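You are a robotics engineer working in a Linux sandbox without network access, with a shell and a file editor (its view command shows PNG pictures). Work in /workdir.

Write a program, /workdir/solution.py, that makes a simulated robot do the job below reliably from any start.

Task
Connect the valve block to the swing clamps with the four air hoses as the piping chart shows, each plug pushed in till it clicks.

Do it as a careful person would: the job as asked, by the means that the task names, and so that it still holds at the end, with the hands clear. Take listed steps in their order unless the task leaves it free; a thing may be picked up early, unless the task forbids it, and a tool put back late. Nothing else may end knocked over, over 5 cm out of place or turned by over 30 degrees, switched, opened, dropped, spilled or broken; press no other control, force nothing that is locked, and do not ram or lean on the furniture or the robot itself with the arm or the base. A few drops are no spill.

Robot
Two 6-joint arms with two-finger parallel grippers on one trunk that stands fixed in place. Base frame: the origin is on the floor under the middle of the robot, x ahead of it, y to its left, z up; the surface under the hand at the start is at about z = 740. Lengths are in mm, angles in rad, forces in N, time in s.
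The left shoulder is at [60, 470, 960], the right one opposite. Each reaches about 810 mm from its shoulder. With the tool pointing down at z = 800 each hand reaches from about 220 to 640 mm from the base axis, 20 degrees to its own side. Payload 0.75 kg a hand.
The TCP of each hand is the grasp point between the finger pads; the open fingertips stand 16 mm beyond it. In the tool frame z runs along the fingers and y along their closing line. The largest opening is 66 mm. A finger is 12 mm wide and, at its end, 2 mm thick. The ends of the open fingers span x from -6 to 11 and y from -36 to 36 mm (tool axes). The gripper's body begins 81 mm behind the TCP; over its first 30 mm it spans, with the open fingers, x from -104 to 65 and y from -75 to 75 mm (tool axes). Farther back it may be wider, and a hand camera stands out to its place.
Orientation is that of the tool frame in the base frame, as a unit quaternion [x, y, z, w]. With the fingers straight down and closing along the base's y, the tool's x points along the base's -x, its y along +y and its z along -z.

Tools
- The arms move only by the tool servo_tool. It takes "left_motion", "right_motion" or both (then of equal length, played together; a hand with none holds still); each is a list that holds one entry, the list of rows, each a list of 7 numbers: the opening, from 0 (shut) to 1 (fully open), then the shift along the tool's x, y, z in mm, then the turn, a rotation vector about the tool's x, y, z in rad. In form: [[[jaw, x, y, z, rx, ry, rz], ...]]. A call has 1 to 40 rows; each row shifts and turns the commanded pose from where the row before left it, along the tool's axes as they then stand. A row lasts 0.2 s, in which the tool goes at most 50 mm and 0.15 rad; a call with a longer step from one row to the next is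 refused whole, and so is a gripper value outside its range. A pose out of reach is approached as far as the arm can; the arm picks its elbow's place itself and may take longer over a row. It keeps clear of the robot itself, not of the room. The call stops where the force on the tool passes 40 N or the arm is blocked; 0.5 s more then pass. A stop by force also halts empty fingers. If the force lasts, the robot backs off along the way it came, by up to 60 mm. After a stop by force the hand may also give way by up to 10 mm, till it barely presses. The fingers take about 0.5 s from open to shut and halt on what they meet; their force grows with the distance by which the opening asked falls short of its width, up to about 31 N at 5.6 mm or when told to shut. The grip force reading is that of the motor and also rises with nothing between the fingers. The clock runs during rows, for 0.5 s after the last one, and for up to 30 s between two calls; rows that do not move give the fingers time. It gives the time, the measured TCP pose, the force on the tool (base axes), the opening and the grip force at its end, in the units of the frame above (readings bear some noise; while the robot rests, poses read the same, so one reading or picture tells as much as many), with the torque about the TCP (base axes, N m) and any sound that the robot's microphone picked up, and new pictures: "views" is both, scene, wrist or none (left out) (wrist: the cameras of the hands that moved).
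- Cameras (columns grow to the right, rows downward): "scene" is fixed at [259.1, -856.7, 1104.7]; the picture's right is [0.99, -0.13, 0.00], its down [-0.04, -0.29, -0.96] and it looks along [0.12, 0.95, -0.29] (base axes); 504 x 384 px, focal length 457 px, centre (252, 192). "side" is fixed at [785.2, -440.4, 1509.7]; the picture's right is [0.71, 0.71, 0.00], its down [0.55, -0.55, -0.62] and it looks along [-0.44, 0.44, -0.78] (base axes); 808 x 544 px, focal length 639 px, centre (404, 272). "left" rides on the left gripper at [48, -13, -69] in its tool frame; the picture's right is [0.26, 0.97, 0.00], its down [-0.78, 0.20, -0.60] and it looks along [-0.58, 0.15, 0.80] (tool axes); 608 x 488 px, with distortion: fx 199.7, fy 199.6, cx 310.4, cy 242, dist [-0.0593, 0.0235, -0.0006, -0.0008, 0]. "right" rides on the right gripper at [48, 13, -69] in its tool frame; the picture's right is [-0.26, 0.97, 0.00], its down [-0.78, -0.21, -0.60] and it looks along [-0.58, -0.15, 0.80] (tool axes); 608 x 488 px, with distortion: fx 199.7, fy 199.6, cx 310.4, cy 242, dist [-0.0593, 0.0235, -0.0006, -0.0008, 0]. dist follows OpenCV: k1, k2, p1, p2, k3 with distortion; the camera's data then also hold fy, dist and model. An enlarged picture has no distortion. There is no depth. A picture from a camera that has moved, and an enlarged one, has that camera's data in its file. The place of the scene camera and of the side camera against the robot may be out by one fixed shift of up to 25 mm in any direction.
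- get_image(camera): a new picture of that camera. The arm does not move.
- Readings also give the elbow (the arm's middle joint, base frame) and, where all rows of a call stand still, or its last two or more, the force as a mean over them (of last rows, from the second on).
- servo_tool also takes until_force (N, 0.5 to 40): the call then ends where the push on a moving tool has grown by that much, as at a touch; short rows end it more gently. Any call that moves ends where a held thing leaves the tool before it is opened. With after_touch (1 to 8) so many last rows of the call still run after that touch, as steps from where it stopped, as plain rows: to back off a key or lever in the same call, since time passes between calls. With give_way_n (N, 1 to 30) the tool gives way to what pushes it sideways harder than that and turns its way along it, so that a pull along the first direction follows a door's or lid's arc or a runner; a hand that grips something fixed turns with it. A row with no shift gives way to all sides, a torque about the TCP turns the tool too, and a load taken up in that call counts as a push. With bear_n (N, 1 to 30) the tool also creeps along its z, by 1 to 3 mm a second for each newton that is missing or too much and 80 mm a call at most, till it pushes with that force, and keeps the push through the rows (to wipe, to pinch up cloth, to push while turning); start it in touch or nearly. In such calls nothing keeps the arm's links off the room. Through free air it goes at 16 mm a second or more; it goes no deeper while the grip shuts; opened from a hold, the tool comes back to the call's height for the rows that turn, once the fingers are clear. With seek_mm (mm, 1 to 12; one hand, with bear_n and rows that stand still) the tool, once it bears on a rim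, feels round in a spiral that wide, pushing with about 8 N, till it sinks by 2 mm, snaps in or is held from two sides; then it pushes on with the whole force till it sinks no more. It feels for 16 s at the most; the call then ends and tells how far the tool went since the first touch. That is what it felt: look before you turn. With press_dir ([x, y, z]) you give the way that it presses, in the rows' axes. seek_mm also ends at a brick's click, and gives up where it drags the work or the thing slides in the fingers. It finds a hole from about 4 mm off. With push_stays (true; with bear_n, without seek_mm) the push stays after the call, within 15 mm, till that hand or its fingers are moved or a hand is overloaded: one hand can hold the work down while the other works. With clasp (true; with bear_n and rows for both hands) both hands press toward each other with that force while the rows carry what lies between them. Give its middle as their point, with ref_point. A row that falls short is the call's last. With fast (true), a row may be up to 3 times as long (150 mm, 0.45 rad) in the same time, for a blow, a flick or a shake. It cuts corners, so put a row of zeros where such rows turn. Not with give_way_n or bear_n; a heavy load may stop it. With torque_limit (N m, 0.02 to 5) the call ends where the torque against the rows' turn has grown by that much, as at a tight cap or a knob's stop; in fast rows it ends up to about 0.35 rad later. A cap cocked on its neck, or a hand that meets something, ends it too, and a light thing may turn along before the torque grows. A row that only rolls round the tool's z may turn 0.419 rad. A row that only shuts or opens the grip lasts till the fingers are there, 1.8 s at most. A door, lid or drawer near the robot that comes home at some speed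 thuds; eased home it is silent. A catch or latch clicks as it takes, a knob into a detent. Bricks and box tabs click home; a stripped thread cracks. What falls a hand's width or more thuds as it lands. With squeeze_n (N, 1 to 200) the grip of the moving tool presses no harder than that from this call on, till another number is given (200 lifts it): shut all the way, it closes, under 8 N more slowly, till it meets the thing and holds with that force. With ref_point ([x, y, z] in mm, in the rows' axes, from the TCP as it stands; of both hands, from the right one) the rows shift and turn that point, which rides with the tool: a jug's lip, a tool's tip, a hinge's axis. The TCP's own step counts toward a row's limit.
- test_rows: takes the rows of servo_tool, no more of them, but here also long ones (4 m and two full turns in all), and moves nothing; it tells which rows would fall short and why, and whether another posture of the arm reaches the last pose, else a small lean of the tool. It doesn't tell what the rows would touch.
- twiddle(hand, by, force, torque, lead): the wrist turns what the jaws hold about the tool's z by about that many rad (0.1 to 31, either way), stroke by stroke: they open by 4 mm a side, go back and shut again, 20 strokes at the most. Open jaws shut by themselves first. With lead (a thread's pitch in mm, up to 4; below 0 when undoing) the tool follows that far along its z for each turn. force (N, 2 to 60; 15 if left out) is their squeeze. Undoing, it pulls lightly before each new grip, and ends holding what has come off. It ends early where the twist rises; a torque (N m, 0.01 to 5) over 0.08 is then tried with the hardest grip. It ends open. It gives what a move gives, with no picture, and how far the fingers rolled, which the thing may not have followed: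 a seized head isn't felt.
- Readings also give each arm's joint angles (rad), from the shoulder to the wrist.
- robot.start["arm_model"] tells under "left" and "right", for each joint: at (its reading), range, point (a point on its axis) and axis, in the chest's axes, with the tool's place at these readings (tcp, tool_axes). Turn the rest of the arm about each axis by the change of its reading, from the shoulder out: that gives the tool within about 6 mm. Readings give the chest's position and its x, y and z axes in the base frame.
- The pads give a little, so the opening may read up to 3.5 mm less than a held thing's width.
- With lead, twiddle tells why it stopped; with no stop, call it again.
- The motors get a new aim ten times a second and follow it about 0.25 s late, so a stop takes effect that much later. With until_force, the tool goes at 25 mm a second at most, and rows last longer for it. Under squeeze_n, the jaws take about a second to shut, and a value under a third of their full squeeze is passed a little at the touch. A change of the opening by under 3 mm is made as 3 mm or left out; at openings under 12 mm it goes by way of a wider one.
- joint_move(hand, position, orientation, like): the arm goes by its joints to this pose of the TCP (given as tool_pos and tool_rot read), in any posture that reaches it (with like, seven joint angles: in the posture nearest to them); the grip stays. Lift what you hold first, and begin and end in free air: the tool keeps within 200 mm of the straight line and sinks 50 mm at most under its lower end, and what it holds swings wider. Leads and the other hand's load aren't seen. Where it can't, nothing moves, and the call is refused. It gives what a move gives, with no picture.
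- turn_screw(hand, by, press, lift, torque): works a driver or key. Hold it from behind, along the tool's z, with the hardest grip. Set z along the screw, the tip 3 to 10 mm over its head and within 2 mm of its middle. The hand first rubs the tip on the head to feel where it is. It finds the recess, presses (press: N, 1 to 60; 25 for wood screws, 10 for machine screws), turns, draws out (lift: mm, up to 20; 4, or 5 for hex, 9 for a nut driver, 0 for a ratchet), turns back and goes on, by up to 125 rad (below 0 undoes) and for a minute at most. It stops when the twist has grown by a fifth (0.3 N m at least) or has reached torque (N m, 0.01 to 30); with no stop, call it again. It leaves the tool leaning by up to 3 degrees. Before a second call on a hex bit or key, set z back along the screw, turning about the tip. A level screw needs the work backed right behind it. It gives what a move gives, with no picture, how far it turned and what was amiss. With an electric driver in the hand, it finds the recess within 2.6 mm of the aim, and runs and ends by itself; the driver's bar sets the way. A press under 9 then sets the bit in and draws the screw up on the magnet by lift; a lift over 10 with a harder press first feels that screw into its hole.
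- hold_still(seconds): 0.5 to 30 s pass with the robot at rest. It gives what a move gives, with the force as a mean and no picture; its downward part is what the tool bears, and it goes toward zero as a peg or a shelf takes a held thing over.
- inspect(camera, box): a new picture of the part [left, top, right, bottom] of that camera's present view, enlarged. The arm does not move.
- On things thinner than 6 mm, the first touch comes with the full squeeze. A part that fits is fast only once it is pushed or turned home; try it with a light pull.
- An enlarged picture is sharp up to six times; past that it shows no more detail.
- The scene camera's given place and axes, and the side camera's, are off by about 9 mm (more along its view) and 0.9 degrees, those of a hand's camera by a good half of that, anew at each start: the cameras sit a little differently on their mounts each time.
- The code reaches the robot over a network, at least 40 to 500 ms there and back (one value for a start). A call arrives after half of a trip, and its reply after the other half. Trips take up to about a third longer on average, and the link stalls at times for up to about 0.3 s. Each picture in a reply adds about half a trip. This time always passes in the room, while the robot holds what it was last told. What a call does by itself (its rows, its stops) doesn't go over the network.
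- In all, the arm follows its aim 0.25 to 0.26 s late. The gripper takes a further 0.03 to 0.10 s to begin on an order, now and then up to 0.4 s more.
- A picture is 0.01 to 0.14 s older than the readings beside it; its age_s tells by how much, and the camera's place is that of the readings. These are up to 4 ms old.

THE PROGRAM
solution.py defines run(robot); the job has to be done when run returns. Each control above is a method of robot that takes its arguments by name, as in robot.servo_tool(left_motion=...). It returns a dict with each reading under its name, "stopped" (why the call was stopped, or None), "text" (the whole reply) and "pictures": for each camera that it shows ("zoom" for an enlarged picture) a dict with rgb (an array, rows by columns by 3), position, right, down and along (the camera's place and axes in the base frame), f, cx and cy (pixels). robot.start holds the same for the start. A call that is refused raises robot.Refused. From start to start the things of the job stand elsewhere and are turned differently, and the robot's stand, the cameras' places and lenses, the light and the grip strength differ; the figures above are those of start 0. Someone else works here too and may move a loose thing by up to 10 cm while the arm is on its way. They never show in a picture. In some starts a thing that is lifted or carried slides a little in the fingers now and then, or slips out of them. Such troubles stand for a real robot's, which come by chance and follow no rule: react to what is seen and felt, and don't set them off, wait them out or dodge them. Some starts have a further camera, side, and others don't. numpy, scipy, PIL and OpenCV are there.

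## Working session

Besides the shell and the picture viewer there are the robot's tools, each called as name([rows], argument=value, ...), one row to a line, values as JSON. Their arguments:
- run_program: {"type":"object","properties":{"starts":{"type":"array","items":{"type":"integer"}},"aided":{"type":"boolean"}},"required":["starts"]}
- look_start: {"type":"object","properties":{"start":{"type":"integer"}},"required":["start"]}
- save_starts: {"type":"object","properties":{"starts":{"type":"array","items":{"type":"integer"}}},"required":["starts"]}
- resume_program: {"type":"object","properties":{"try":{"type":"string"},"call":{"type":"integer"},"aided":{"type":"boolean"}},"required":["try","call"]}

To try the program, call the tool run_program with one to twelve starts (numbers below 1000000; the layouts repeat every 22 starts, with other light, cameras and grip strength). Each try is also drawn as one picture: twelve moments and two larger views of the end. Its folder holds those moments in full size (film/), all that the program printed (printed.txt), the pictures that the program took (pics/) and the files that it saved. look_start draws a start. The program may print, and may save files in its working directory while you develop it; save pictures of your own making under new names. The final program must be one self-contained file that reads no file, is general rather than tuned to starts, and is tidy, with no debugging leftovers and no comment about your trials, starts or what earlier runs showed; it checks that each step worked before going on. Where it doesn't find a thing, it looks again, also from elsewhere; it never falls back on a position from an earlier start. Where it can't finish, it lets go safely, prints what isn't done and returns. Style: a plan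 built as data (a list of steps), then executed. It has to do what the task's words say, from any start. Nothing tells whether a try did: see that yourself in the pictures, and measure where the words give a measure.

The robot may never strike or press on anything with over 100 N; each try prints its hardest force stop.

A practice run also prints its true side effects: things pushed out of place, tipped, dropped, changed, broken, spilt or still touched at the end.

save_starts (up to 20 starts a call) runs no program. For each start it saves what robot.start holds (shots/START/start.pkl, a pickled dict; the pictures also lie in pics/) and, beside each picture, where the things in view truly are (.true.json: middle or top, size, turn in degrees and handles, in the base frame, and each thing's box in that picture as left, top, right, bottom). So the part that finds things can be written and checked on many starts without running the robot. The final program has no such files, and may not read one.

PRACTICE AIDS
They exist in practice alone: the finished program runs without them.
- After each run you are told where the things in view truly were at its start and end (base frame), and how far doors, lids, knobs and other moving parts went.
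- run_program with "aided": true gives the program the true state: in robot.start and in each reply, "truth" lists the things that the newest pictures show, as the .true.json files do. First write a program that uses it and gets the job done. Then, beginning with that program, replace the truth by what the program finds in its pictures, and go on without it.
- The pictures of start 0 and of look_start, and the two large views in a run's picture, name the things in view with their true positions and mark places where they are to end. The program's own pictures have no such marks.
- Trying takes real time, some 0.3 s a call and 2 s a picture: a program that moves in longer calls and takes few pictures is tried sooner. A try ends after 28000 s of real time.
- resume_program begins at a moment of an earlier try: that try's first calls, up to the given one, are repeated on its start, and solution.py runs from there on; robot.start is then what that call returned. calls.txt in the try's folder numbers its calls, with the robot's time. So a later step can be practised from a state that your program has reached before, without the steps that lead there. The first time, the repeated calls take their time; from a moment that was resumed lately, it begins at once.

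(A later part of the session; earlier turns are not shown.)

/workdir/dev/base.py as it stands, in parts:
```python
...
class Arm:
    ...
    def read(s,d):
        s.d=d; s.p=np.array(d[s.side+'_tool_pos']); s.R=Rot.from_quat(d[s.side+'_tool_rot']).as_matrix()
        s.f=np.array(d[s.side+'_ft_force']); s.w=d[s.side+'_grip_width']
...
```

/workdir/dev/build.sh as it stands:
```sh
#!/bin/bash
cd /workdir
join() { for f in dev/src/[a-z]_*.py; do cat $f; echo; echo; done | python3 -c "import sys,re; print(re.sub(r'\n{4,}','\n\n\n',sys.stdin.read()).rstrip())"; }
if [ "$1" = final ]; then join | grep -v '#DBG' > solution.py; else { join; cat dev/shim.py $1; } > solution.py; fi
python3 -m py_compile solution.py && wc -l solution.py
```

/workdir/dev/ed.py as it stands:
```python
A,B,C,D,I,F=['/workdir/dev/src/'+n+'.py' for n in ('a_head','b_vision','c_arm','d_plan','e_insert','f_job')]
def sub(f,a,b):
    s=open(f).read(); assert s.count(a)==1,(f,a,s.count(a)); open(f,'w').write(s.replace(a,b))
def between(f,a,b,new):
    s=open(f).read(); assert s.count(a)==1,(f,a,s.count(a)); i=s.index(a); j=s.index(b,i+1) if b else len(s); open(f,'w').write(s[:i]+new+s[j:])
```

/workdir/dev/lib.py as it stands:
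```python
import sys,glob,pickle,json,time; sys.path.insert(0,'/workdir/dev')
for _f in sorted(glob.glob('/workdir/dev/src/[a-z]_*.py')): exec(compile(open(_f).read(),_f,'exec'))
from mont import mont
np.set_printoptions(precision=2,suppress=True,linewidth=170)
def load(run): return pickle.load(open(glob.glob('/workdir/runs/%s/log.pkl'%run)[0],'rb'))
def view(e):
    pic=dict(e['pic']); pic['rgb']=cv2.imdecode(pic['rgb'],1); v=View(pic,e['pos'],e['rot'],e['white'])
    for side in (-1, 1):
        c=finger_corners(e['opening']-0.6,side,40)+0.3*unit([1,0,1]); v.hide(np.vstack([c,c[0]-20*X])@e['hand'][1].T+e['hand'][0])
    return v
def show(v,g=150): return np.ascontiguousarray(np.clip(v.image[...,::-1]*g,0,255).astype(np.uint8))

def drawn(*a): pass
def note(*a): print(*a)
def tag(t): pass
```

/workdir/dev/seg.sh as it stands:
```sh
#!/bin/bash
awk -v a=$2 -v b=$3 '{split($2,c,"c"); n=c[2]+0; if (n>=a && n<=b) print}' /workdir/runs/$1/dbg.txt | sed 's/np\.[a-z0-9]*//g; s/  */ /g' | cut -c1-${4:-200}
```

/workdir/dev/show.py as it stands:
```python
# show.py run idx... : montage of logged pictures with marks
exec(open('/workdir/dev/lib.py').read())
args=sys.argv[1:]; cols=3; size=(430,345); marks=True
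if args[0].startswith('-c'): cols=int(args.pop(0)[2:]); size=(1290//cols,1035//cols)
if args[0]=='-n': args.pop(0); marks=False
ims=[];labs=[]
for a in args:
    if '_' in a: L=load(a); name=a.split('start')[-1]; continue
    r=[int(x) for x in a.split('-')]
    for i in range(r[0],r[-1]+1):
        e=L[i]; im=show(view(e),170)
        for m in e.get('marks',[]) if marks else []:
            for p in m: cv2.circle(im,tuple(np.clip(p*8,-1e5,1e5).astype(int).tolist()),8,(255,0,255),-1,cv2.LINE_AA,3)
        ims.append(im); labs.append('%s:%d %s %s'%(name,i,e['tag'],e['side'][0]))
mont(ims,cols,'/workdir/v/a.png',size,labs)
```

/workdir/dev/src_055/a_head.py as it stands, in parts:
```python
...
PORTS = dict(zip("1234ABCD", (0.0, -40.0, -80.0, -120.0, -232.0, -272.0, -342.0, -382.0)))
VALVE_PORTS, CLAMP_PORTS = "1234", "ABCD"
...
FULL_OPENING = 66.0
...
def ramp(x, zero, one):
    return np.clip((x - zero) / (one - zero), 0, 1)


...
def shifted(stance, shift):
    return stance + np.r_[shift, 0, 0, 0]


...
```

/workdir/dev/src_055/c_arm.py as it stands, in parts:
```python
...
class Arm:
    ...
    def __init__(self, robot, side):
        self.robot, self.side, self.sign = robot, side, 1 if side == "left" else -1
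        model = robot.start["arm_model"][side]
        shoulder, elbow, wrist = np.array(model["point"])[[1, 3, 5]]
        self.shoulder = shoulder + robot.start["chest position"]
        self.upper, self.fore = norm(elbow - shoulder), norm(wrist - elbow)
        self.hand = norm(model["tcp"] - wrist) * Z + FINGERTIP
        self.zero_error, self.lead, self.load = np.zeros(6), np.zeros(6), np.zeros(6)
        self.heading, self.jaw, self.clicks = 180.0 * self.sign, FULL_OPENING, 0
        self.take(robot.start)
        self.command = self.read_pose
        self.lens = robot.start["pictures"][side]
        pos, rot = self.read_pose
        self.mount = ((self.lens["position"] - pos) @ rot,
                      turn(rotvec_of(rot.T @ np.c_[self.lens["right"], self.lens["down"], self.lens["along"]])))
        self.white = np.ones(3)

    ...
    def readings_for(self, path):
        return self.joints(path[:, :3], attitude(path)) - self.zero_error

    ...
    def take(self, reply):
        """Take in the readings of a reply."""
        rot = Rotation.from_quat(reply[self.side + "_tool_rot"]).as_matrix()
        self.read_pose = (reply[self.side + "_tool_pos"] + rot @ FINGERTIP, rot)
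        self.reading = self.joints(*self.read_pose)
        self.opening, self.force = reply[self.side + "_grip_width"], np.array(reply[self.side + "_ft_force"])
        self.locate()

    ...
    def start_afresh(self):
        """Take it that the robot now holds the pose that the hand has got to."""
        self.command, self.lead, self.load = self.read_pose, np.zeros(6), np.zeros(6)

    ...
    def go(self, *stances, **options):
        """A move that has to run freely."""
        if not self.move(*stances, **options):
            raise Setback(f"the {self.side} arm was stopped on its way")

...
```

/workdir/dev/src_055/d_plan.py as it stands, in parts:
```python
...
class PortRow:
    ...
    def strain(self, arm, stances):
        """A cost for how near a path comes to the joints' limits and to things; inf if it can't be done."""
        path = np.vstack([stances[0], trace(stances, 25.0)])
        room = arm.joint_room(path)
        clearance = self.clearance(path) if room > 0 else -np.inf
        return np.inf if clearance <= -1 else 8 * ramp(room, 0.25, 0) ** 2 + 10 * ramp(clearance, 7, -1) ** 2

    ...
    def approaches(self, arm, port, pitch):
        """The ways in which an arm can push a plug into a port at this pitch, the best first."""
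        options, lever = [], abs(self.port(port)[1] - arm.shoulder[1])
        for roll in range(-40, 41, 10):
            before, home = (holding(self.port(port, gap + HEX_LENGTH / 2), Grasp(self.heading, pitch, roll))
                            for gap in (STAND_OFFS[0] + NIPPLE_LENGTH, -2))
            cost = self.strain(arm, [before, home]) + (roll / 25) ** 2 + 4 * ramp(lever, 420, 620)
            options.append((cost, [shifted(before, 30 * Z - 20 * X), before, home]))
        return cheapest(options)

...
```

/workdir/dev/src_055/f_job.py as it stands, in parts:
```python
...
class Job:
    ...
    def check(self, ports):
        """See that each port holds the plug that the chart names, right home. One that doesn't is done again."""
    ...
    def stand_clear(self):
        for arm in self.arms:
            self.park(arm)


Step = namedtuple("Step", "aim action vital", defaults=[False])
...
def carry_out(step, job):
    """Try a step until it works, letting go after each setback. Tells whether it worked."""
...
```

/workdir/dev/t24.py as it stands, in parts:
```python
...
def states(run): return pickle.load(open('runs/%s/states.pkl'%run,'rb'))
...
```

```bash
cd /workdir; cat > /tmp/fix.py <<'EOF'
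exec(open('dev/ed.py').read())
sub(D,'''            cost = self.strain(arm, [before, home]) + (roll / 25) ** 2 + 4 * ramp(lever, 420, 620)
            options.append((cost, [shifted(before, 30 * Z - 20 * X), before, home]))
''','''            past_wrist_stop = arm.sign * arm.readings_for(home[None])[0, 5] < 0
            if not past_wrist_stop:
                cost = self.strain(arm, [before, home]) + (roll / 25) ** 2 + 4 * ramp(lever, 420, 620)
                options.append((cost, [shifted(before, 30 * Z - 20 * X), before, home]))
''')
EOF
python3 /tmp/fix.py; python3 dev/t27.py 056 052 053; sed -n 88,135p dev/src/c_arm.py
```

```text
052_start100 [490. 190. 784.] 1:4/4(0) 2:4/4(0) 3:4/4(0) 4:8/8(0) A:8/8(0) B:6/6(0) C:4/4(0) D:4/4(0)
052_start101 [445. 129. 784.] 1:4/4(0) 2:7/7(0) 3:8/8(0) 4:8/8(1) A:8/8(0) B:4/4(0) C:4/4(0) D:4/4(0)
052_start102 [537. -20. 785.] 1:8/8(2) 2:5/5(0) 3:4/4(0) 4:4/4(0) A:4/4(0) B:4/4(1) C:4/4(1) D:4/4(3)
052_start103 [446. 128. 787.] 1:4/4(0) 2:7/7(0) 3:8/8(0) 4:8/8(1) A:8/8(0) B:4/4(0) C:4/4(0) D:4/4(0)
052_start104 [499. -16. 785.] 1:8/8(1) 2:7/7(0) 3:4/4(0) 4:4/4(0) A:4/4(0) B:4/4(1) C:4/4(0) D:4/4(3)
052_start105 [494.  82. 785.] 1:6/6(0) 2:8/8(0) 3:8/8(1) 4:8/8(0) A:4/4(0) B:4/4(0) C:4/4(0) D:4/4(1)
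052_start106 [493. -19. 785.] 1:8/8(1) 2:7/7(0) 3:4/4(0) 4:4/4(0) A:4/4(0) B:4/4(1) C:4/4(1) D:4/4(4)
052_start107 [493.  79. 785.] 1:6/6(0) 2:8/8(0) 3:8/8(1) 4:8/8(0) A:4/4(0) B:4/4(0) C:4/4(0) D:4/4(1)
052_start108 [439. 135. 785.] 1:4/4(0) 2:6/6(0) 3:8/8(0) 4:8/8(1) A:8/8(0) B:4/4(0) C:4/4(0) D:4/4(1)
052_start109 [493.  34. 785.] 1:8/8(0) 2:8/8(1) 3:8/8(0) 4:6/6(0) A:4/4(0) B:4/4(0) C:4/4(0) D:4/4(2)
052_start110 [490.  84. 785.] 1:6/6(0) 2:8/8(0) 3:8/8(1) 4:8/8(0) A:4/4(0) B:4/4(0) C:4/4(0) D:4/4(1)
053_start111 [444. 133. 785.] 1:4/4(0) 2:6/6(0) 3:8/8(0) 4:8/8(1) A:8/8(0) B:4/4(0) C:4/4(0) D:4/4(0)
053_start112 [494.  35. 785.] 1:8/8(0) 2:8/8(1) 3:8/8(0) 4:6/6(0) A:4/4(0) B:4/4(0) C:4/4(0) D:4/4(2)
053_start113 [496.  27. 785.] 1:8/8(0) 2:8/8(1) 3:8/8(0) 4:5/5(0) A:4/4(0) B:4/4(0) C:4/4(0) D:4/4(2)
053_start114 [493.  82. 785.] 1:6/6(0) 2:8/8(0) 3:8/8(1) 4:8/8(0) A:4/4(0) B:4/4(0) C:4/4(0) D:4/4(1)
053_start115 [547.  83. 785.] 1:4/4(0) 2:6/6(0) 3:8/8(3) 4:6/6(0) A:4/4(0) B:4/4(0) C:4/4(0) D:4/4(1)
053_start116 [491.  84. 785.] 1:6/6(0) 2:8/8(0) 3:8/8(1) 4:8/8(0) A:4/4(0) B:4/4(0) C:4/4(0) D:4/4(1)
053_start117 [492. 132. 784.] 1:4/4(0) 2:5/5(0) 3:8/8(0) 4:8/8(1) A:7/7(0) B:4/4(0) C:4/4(0) D:4/4(1)
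053_start118 [443. 131. 784.] 1:4/4(0) 2:6/6(0) 3:8/8(0) 4:8/8(1) A:8/8(0) B:4/4(0) C:4/4(0) D:4/4(0)
053_start119 [438.  82. 784.] 1:8/8(0) 2:8/8(0) 3:8/8(1) 4:8/8(0) A:8/8(0) B:4/4(0) C:4/4(0) D:4/4(3)
053_start120 [436.  39. 785.] 1:8/8(0) 2:8/8(1) 3:8/8(0) 4:8/8(0) A:4/4(0) B:4/4(0) C:4/4(1) D:4/4(6)
053_start121 [447.  79. 785.] 1:8/8(0) 2:8/8(0) 3:8/8(1) 4:8/8(0) A:6/6(0) B:4/4(0) C:4/4(0) D:4/4(2)
056_start212 [537. -20. 785.] 1:8/8(2) 2:5/5(0) 3:4/4(0) 4:4/4(0) A:4/4(0) B:4/4(1) C:4/4(1) D:4/4(3)
056_start216 [490. -17. 785.] 1:8/8(1) 2:8/8(0) 3:5/5(0) 4:4/4(0) A:4/4(0) B:4/4(1) C:4/4(1) D:4/4(4)

    def start_afresh(self):
        """Take it that the robot now holds the pose that the hand has got to."""
        self.command, self.lead, self.load = self.read_pose, np.zeros(6), np.zeros(6)

    def play(self, rows):
        """Run the rows and rest for a moment. Tells whether they ran to their end."""
        rows = rows + [[self.jaw / FULL_OPENING] + [0.0] * 6]
        for first in range(0, len(rows), 40):
            try:
                reply = self.robot.servo_tool(**{self.side + "_motion": [rows[first:first + 40]]})
            except self.robot.Refused:
                reply = None
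            else:
                self.take(reply)
                self.clicks += any(sound in str(reply.get("heard")) for sound in ("snap", "click"))
            if reply is None or reply["stopped"]:
                self.start_afresh()
                return False
        return True

    def move(self, *stances, step=40.0, force=NONE, learn=1.0):
        """Go through the stances, allowing for the joints' sag and play, and end pushing with force.

        learn is the share of the remaining error that is put down to sag; 0 where the hand touches.
        """
        path = trace([self.stance, *stances], max(step, 10.0))
        goals = self.readings_for(path)
        slack = np.clip((self.joints(*self.command) - self.reading - self.lead - self.load) / JOINT_PLAY, -1, 1)
        pos, _ = self.pose(goals[-1] + np.vstack([np.zeros(6), 1e-4 * np.eye(6)]))
        self.load = (pos[1:] - pos[0]) / 1e-4 @ np.asarray(force) / JOINT_STIFFNESS
        commands, moved = [], np.zeros(6)
        for goal, travel in zip(goals, np.diff(goals, axis=0, prepend=[self.reading])):
            share = ramp(np.abs(travel), 0, 1e-3)
            slack, moved = slack + share * (np.sign(travel) - slack), np.maximum(moved, share)
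            commands.append(self.pose(goal + self.lead + self.load + slack * JOINT_PLAY))
        rows = self.rows_through(commands, step + 9 * (step > 9))
        self.command, self.heading = commands[-1], path[-1, 3]
        if not self.play(rows):
            return False
        asked, felt = np.cross(self.pos - self.shoulder, [force, -self.force])[:, 2]
        gave_up = abs(asked) > SWING_TORQUE / 2 and felt / asked < 0.4
        if gave_up or norm(self.pos - path[-1, :3]) > 25:
            note('   !! afresh', gave_up, self.stance - path[-1]) #DBG
            self.start_afresh()
            return False
        self.lead += learn * moved * np.clip(goals[-1] - self.reading, -0.03, 0.03)
        return True
```

View /workdir/runs/055_start216/film.png

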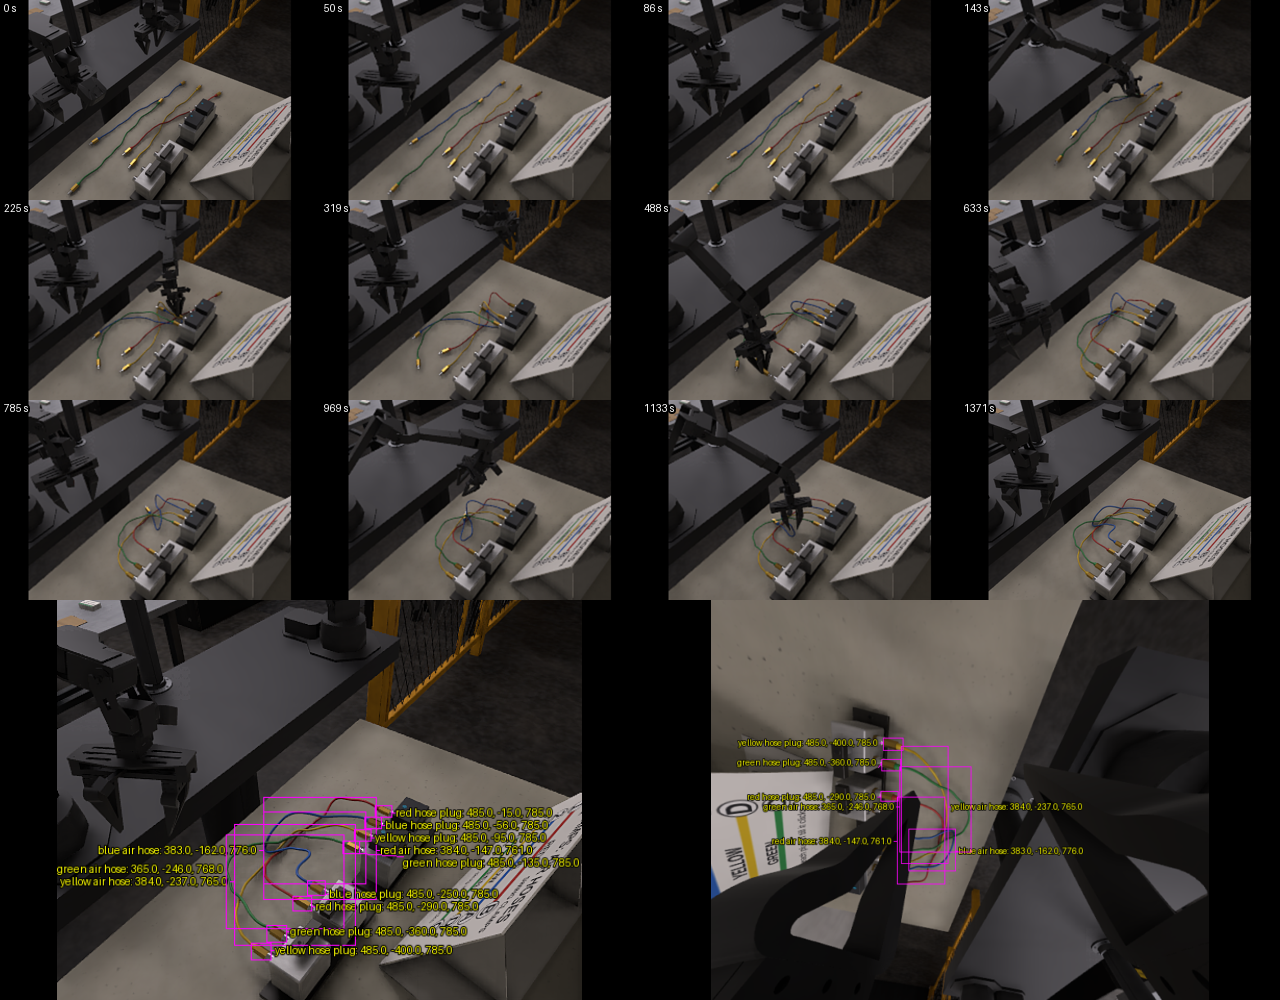

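```bash
cd /workdir; dev/seg.sh 056_start216 75 345 230 | grep -v -E "measure|push|enter|steer" | head -120; python3 dev/show.py 056_start216 20 37 49 66 78-82
```

```text
[89 c81 p20] over [('3', array([426.2, 142.2]), 88, 0.99), ('2', array([336.2, 90.2]), 76, 0.97), ('1', array([520.2, 152.2]), 76, 0.95), ('4', array([334.2, -33.8]), 84, 0.83)]
[89 c81 p20] ===== 4 green
[89 c81 p20] holds [(array([334.2, -33.8]), 0.83)]
[89 c83 p20] stage left 5.8 Grasp(heading=264, pitch=20, roll=0) Find(pos=array([334.2, -33.8, 747. ]), heading=84, colour='green', score=0.82791036) [384.1 46.2 745.5 194. 20. 0. ]
[102 c87 p21] pick 70.0 [333.7 -31.3 747. ] 88 near [1.0] fit [333.5 -31.5 746.1] 90 share 0.96 err [-0.5 -0.4 -2.6 0. -0.3 0. ]
[104 c89 p22] pick 28.0 [333.5 -31.5 746.1] 90 near [0.99] fit [333.3 -32.3 746.4] 90 share 0.90 err [ 0.3 0.7 1.4 0.1 -0.1 0.2]
[105 c91 p23] pick 10.0 [333.3 -32.3 746.4] 90 near [0.96] fit [333.4 -32.8 746.6] 90 share 0.83 err [-0.2 -1.2 1.9 0.1 0.1 -0.3]
[109 c93 p23] down [-0.3 -0.6 1.8 -0.3 0.2 0.2]
[110 c95 p24] width 14.6 [-1. -1.5 1.4 -0.3 0.2 0.2]
[114 c97 p25] dragged 14.6
[128 c104 p26] over [('4', array([384.2, 45.6]), 40, 0.92)]
[131 c108 p26] transfer right 0.1 Grasp(heading=40, pitch=30, roll=0) Find(pos=array([384.2, 45.6, 747. ]), heading=40, colour='green', score=0.91554105) [ 475.3 -137.3 780.2 -0.9 30. 0. ]
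[136 c111 p27] pick 70.0 [374.7 46.1 747. ] 36 near [0.98] fit [375. 46.7 747.5] 39 share 0.81 err [ 9.2 -0.6 -2.3 0. -0.4 -0.2]
[138 c113 p28] pick 28.0 [375. 46.7 747.5] 39 near [0.98] fit [375.6 46.7 746.7] 39 share 0.84 err [ 1.4 -0.3 3.3 0.3 0.4 0.2]
[140 c115 p29] pick 10.0 [375.6 46.7 746.7] 39 near [0.98] fit [375.8 46.8 747.1] 39 share 0.90 err [ 0.6 -0. -0.8 -0.2 -0.2 -0.1]
[143 c117 p29] down [-0.5 -0.1 0.9 -0. -0.1 0.1]
[145 c119 p30] width 14.6 [-1.5 1.7 0.8 0.2 -0. -0.1]
[150 c122 p31] held [14.8 -0.3 5.1] pitch 32.3 yaw -0.7 share 0.78 w 14.6 [-43.8 4.2 3.4]
[150 c122 p31] bore [ 483.2 -134.3 783.5] [-5.2 3.1 -0.3] share 0.86
[152 c124 p32] held [14.8 -0.3 5.3] pitch 32.5 yaw -0.5 share 0.90 w 14.6 [-23.1 1.5 -0.4]
[152 c124 p32] bore [ 483.1 -133.5 783.2] [-0.1 0.8 -0.3] share 0.86
[154 c126 p33] held [14.8 -0.3 5.1] pitch 32.4 yaw -0.5 share 0.93 w 14.4 [-7.1 -1.2 0.6]
[154 c126 p33] bore None None None
[155 c128 p34] held [14.9 -0.3 5.1] pitch 32.4 yaw -0.5 share 0.92 w 14.4 [-5.9 -0.1 0.2]
[155 c128 p34] bore None None None
[162 c132 p34] in 5 [4.9 0.4 0.5]
[166 c135 p34] !! None snap
[175 c139 p34] pull 0.1
[175 c140 p35] DONE 4
[186 c148 p36] over [('1', array([518.2, 150.3]), 72, 0.99), ('3', array([426.2, 142.3]), 84, 0.97), ('2', array([424.2, -29.7]), 124, 0.53)]
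[188 c151 p37] over [('1', array([518.2, 150.3]), 72, 0.99), ('3', array([426.2, 142.3]), 84, 0.97), ('2', array([424.2, -29.7]), 124, 0.53)]
[188 c151 p37] ===== 3 yellow
[188 c153 p37] transfer left 7.9 Grasp(heading=84, pitch=30, roll=-10) Find(pos=array([426.2, 142.3, 747. ]), heading=84, colour='yellow', score=0.96561575) [475.9 -99.5 780.8 -0.9 30. -30. ]
[194 c157 p38] pick 70.0 [431.7 137.8 747. ] 88 near [1.0] fit [432. 137.8 746.9] 86 share 0.95 err [-6.3 4.5 -1.8 0.1 0.1 0.1]
[196 c159 p39] pick 28.0 [432. 137.8 746.9] 86 near [1.0] fit [432. 137.7 747.9] 86 share 0.81 err [ 0.3 -1.5 2.1 -0.1 0.1 0.1]
[199 c161 p40] pick 10.0 [432. 137.7 747.9] 86 near [1.0] fit [432. 138.1 746.9] 86 share 0.80 err [-0.7 -0.1 -0.6 0.3 -0.4 -0. ]
[202 c163 p40] down [ 0.1 -0.9 4.1 -0.1 -0. -0.1]
[205 c166 p41] width 14.0 [-1.1 0.7 4.1 0. 0.1 0.2]
[207 c167 p41] SETBACK connect a valve port the left arm was stopped on its way
[217 c174 p42] over [('3', array([428.2, 147.9]), 84, 1.0), ('1', array([518.2, 149.9]), 72, 0.99), ('2', array([426.2, -26.1]), 120, 0.56)]
[219 c177 p43] over [('3', array([428.2, 147.9]), 84, 1.0), ('1', array([518.2, 149.9]), 72, 0.99), ('2', array([426.2, -26.1]), 120, 0.56)]
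[219 c177 p43] ===== 3 yellow
[219 c179 p43] transfer left 7.7 Grasp(heading=84, pitch=30, roll=-10) Find(pos=array([428.2, 147.9, 747. ]), heading=84, colour='yellow', score=0.99884206) [475.9 -99.5 780.8 -0.9 30. -30. ]
[226 c183 p44] pick 70.0 [432.7 144.4 747. ] 88 near [1.0] fit [433.1 143.8 747.2] 87 share 0.90 err [-5.2 3.4 -1.4 -0.2 0.2 0.4]
[228 c185 p45] pick 28.0 [433.1 143.8 747.2] 87 near [1.0] fit [433.3 144.1 747.2] 87 share 0.91 err [-0.4 -1.2 0.8 -0.7 0.2 -0.2]
[230 c187 p46] pick 10.0 [433.3 144.1 747.2] 87 near [1.0] fit [433.4 144.2 746.9] 87 share 0.83 err [ 0.4 0. 0.4 0.5 -0.3 0. ]
[233 c189 p46] down [-0.7 -0. 4.2 0.2 -0.1 -0.1]
[236 c192 p47] width 14.0 [-0.6 0.1 3.9 0.1 0.2 0.1]
[238 c193 p47] SETBACK connect a valve port the left arm was stopped on its way
[247 c200 p48] over [('3', array([430.2, 150.2]), 88, 0.98), ('1', array([518.2, 150.2]), 72, 0.96), ('2', array([428.2, -25.8]), 116, 0.49)]
[250 c203 p49] over [('3', array([430.2, 150.2]), 88, 0.98), ('1', array([518.2, 150.2]), 72, 0.96), ('2', array([428.2, -24.8]), 116, 0.52)]
[250 c203 p49] ===== 3 yellow
[250 c203 p49] holds [(array([428.2, 119.2]), 1.0), (array([429.2, 118.2]), 1.0), (array([428.2, 109.2]), 1.0), (array([427.2, 108.2]), 1.0), (array([428.2, 100.2]), 1.0), (array([427.2, 99.2]), 1.0), (array([427.2, 92.2]), 0.93),
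[250 c205 p49] stage left 8.3 Grasp(heading=264, pitch=20, roll=0) Find(pos=array([428.2, 119.2, 743. ]), heading=84, colour='yellow', score=0.99965805) [354.6 62.9 741.5 194. 20. 0. ]
[263 c209 p50] hose 70.0 [428.2 119.2 743. ] [(array([431.2, 119.2]), 0.95), (array([430.2, 109.2]), 0.92), (array([432.2, 127.2]), 0.84)]
[265 c211 p51] hose 28.0 [431.2 119.2 743. ] [(array([430.2, 104.2]), 0.98), (array([431.2, 118.2]), 0.96), (array([432.2, 126.2]), 0.84)]
[270 c213 p51] down [ 0.6 -0.2 3.7 0.1 0.1 0. ]
[273 c216 p52] width 6.8 [-3.2 -0.7 3.6 -0.3 -0.3 -0.3]
[277 c218 p53] dragged 4.0
[290 c225 p54] over [('3', array([376.2, 108.9]), 60, 0.99)]
[290 c227 p54] transfer left 6.0 Grasp(heading=60, pitch=30, roll=0) Find(pos=array([376.2, 108.9, 747. ]), heading=60, colour='yellow', score=0.99131036) [475.9 -99.5 780.8 -0.9 30. -30. ]
[296 c231 p55] pick 70.0 [379.7 107.4 747. ] 60 near [1.0] fit [379.9 107. 746.7] 61 share 0.82 err [-3.7 3.2 -1.9 -0. 0.2 0.1]
[298 c233 p56] pick 28.0 [379.9 107. 746.7] 61 near [1.0] fit [379.8 106.8 747.4] 61 share 0.83 err [ 0.6 -0.9 2.6 -0.4 -0.3 -0.3]
[300 c235 p57] pick 10.0 [379.8 106.8 747.4] 61 near [1.0] fit [380. 107. 747.4] 61 share 0.89 err [ 1. -0.1 -0.8 0.4 0.2 -0.1]
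[303 c237 p57] down [-0.3 1.6 1.3 0.2 0.6 0.2]
[305 c239 p58] width 14.2 [-0.4 1. 1.4 0.2 0.6 0.2]
[310 c242 p59] held [14. -0.2 3.8] pitch 30.6 yaw -0.8 share 0.97 w 14.2 [-44.5 1.5 -0.2]
[310 c242 p59] bore [ 491. -100. 782.1] [ 2. -2.5 -1.6] share 0.87
[312 c244 p60] held [13.9 -0.2 3.8] pitch 30.6 yaw -0.8 share 0.98 w 14.2 [-23.8 -0.2 -1.4]
[312 c244 p60] bore [490.5 -99.9 782.3] [-0.5 0.1 0.2] share 0.91
[314 c246 p61] held [14. -0.2 3.7] pitch 30.5 yaw -0.8 share 1.00 w 14.2 [-7.5 -0.9 0.4]
[314 c246 p61] bore [ 490.6 -100.7 782.1] [ 0.1 -0.8 -0.3] share 0.90
[316 c248 p62] held [14. -0.2 3.7] pitch 30.4 yaw -0.8 share 1.00 w 14.2 [-6.9 -0.9 0.3]
[316 c248 p62] bore [ 490.5 -100.5 782.1] [-0.1 0.2 0. ] share 0.92
[325 c252 p62] in 5 [ 1.5 -0.6 -0.9]
[330 c255 p63] held [14.3 -0.1 2.9] pitch 28.1 yaw -0.4 share 0.96 w 14.2 [-4.8 2.8 -4. ]
[330 c255 p63] bore [ 490.6 -100.5 782. ] [ 0.1 0.1 -0.1] share 0.92
[340 c259 p63] in 5 [7.5 0.9 0.9]
[344 c262 p63] !! None snap
[358 c266 p63] pull 0.1
[358 c267 p64] DONE 3
[366 c274 p65] over [('1', array([518.2, 150.3]), 72, 1.0)]
[368 c277 p66] over [('1', array([518.2, 150.3]), 72, 1.0)]
[368 c277 p66] ===== 1 red
[368 c279 p66] transfer left 5.6 Grasp(heading=72, pitch=25, roll=-10) Find(pos=array([518.2, 150.3, 747. ]), heading=72, colour='red', score=0.9950476) [477.2 -18.1 780.3 -0.9 25. -10. ]
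[374 c283 p67] pick 70.0 [520.7 145.8 747. ] 72 near [1.0] fit [521.6 145.5 746.5] 72 share 0.86 err [-4.3 4.3 -2.7 0. 0. 0.5]
[376 c285 p68] pick 28.0 [521.6 145.5 746.5] 72 near [1.0] fit [521.8 145.6 747.1] 71 share 0.92 err [-0.2 -1.9 3. -0.1 -0.5 -0.5]
[378 c287 p69] pick 10.0 [521.8 145.6 747.1] 71 near [1.0] fit [522.1 145.1 747.3] 71 share 0.86 err [ 0.7 -1.1 -0.6 -0.1 0.2 -0.4]
[381 c289 p69] down [-0.2 1. 2.6 0.3 0.3 0.2]
[383 c291 p70] width 13.9 [-1.8 0.9 2.1 0.1 0.7 0.4]
[390 c294 p71] held [14. 0.2 5. ] pitch 25.9 yaw -0.1 share 0.92 w 12.4 [-43.1 3.6 -4.4]
[390 c294 p71] bore [491.8 -18.9 782.3] [ 1.6 -1.4 -1.5] share 0.93
[392 c296 p72] held [13.9 0.2 5.1] pitch 26.2 yaw -0.1 share 0.90 w 12.4 [-23.2 -1.8 -0.5]
[392 c296 p72] bore [491.6 -18.6 782.4] [-0.2 0.3 0.2] share 0.89
[394 c298 p73] held [14. 0.2 5.1] pitch 26.2 yaw -0.1 share 0.90 w 12.4 [-8.5 -0.2 -0.3]
[394 c298 p73] bore [491.2 -18.9 782.7] [-0.4 -0.3 0.3] share 0.90
[395 c300 p74] held [14.1 0.2 4.9] pitch 25.8 yaw 0.0 share 0.91 w 12.4 [-6.7 0.1 0.3]
[395 c300 p74] bore [491.2 -18.9 782.7] [-0. -0. -0.] share 0.89
[404 c304 p74] in 5 [ 5.3 -0.2 0.3]
[408 c307 p74] !! None snap
[420 c311 p74] pull 0.1
[420 c312 p75] DONE 1
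[430 c319 p76] over []
[432 c322 p77] over []
[439 c328 p78] over [('2', array([ 238.2, -319.5]), -88, 0.35)]
[441 c331 p79] over [('2', array([ 238.2, -319.5]), -88, 0.35)]
[444 c334 p80] over [('2', array([ 240.2, -324.3]), -88, 0.39)]
[446 c337 p81] over [('2', array([ 240.2, -324.3]), -88, 0.39)]
[446 c337 p81] ===== 2 blue
[446 c339 p81] transfer right 6.1 Grasp(heading=-88, pitch=30, roll=-20) Find(pos=array([ 240.2, -324.3, 747. ]), heading=-88, colour='blue', score=0.39024758) [476.6 -57.3 780.2 -0.9 30. 0. ]
[452 c343 p82] pick 70.0 [ 240.7 -324.8 747. ] -88 near [1.0] fit [ 240.5 -325.2 747.1] -89 share 0.91 err [ 0.4 1.5 1.6 -0.3 -0.1 0.3]
[454 c345 p83] pick 28.0 [ 240.5 -325.2 747.1] -89 near [1.0] fit [ 240.8 -325.4 747.2] -88 share 0.91 err [-1.1 -1.1 -0.2 0.3 0.2 0.1]
```

View /workdir/v/a.png

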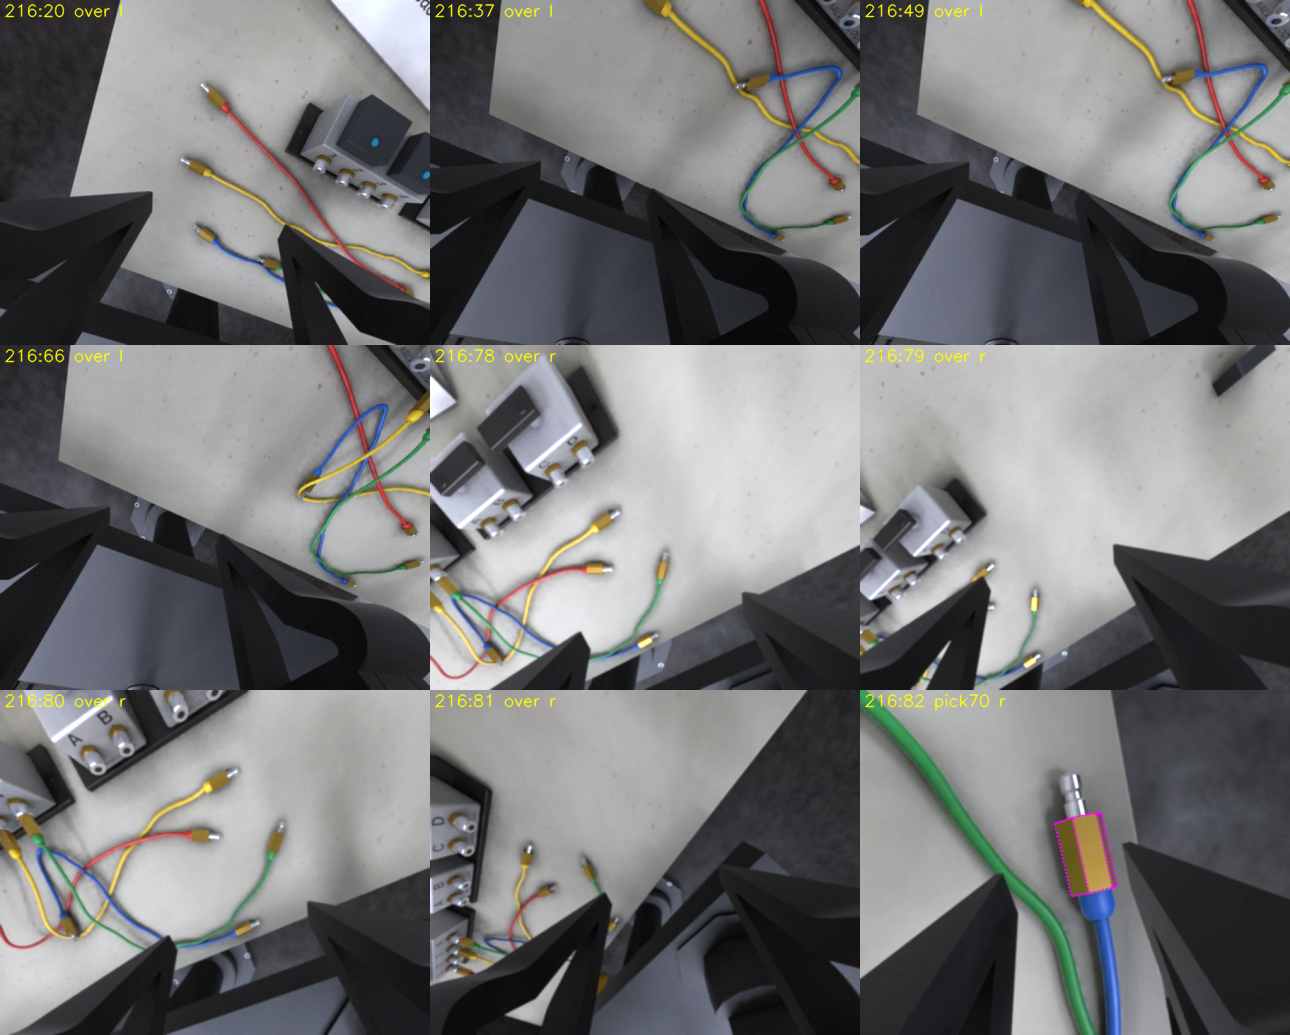

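```bash
cd /workdir; cat > /tmp/fix2.py <<'EOF'
exec(open('dev/ed.py').read())
sub(C,'''            except self.robot.Refused:
                reply = None
            else:
                self.take(reply)
                self.clicks += any(sound in str(reply.get("heard")) for sound in ("snap", "click"))
            if reply is None or reply["stopped"]:
''','''            except self.robot.Refused:
                self.hitch = "the move was refused"
            else:
                self.take(reply)
                self.hitch = reply["stopped"]
                self.clicks += any(sound in str(reply.get("heard")) for sound in ("snap", "click"))
            if self.hitch:
''')
sub(C,'''f"the {self.side} arm was stopped on its way")''','''f"the {self.side} arm did not get through: {self.hitch or 'it fell short'}")''')
sub(C,'''        self.heading, self.jaw, self.clicks = 180.0 * self.sign, FULL_OPENING, 0
''','''        self.heading, self.jaw, self.clicks, self.hitch = 180.0 * self.sign, FULL_OPENING, 0, None
''')
EOF
python3 /tmp/fix2.py
cat > dev/x212.py <<'EOF'
_st=pickle.load(open('/workdir/runs/056_start212/states.pkl','rb'))
RESUME=('056_start212',max(k for k in _st if k!='start'))
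def EXPERIMENT(job):
    reply=job.arms[0].robot.hold_still(seconds=0.5)
    for arm in job.arms:
        arm.heading=60.0*arm.sign; arm.jaw=FULL_OPENING; arm.take(reply); arm.start_afresh()
    job.parked=set(job.arms); job.row.plugged=set(PORTS)-{'D'}; job.started={'D'}; job.checked=set(); job.setbacks=Counter(); job.slack=set()
    carry_out(Step('D',partial(job.connect_one,CLAMP_PORTS)),job)
    job.check(CLAMP_PORTS); job.stand_clear(); print(sorted(job.row.plugged))
EOF
dev/build.sh dev/x212.py
```

```text
1548 solution.py
```

resume_program(try="055_start212", call=596)

```text
start 212: the program ran to its end; ended at 832 s after 30 calls; force stops 2, the hardest at 40 N; side effects: none; picture: runs/057_start212/film.png
truly, at the start (base frame, mm): red air hose middle [471.0, -86.0, 743.0]; red hose plug middle [441.0, 158.0, 747.0], turned 61.0 degrees; red hose plug middle [501.0, -330.0, 747.0], turned 41.0 degrees; blue air hose middle [326.0, -210.0, 743.0]; blue hose plug middle [314.0, 34.0, 747.0], turned 27.0 degrees; blue hose plug middle [342.0, -456.0, 747.0], turned 52.0 degrees; yellow air hose middle [459.0, -163.0, 743.0]; yellow hose plug middle [427.0, 80.0, 747.0], turned 56.0 degrees; yellow hose plug middle [495.0, -406.0, 747.0], turned 142.0 degrees; green air hose middle [437.0, -258.0, 743.0]; green hose plug middle [387.0, -17.0, 747.0], turned 164.0 degrees; green hose plug middle [488.0, -498.0, 747.0], turned 166.0 degrees
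truly, at the end (base frame, mm): red air hose middle [425.0, -157.0, 761.0]; red hose plug middle [535.0, -15.0, 785.0], turned -93.0 degrees; red hose plug middle [535.0, -290.0, 785.0], turned -91.0 degrees; blue air hose middle [413.0, -157.0, 762.0]; blue hose plug middle [535.0, -55.0, 785.0], turned 81.0 degrees; blue hose plug middle [535.0, -250.0, 785.0], turned 88.0 degrees; yellow air hose middle [430.0, -245.0, 768.0]; yellow hose plug middle [535.0, -95.0, 785.0], turned 32.0 degrees; yellow hose plug middle [535.0, -400.0, 785.0], turned 81.0 degrees; green air hose middle [417.0, -241.0, 764.0]; green hose plug middle [535.0, -135.0, 785.0], turned -152.0 degrees; green hose plug middle [535.0, -360.0, 785.0], turned 88.0 degrees
['1', '2', '3', '4', 'A', 'B', 'C', 'D']
```

```bash
cd /workdir; dev/build.sh; cp -r dev/src dev/src_058
```

```text
1539 solution.py
```

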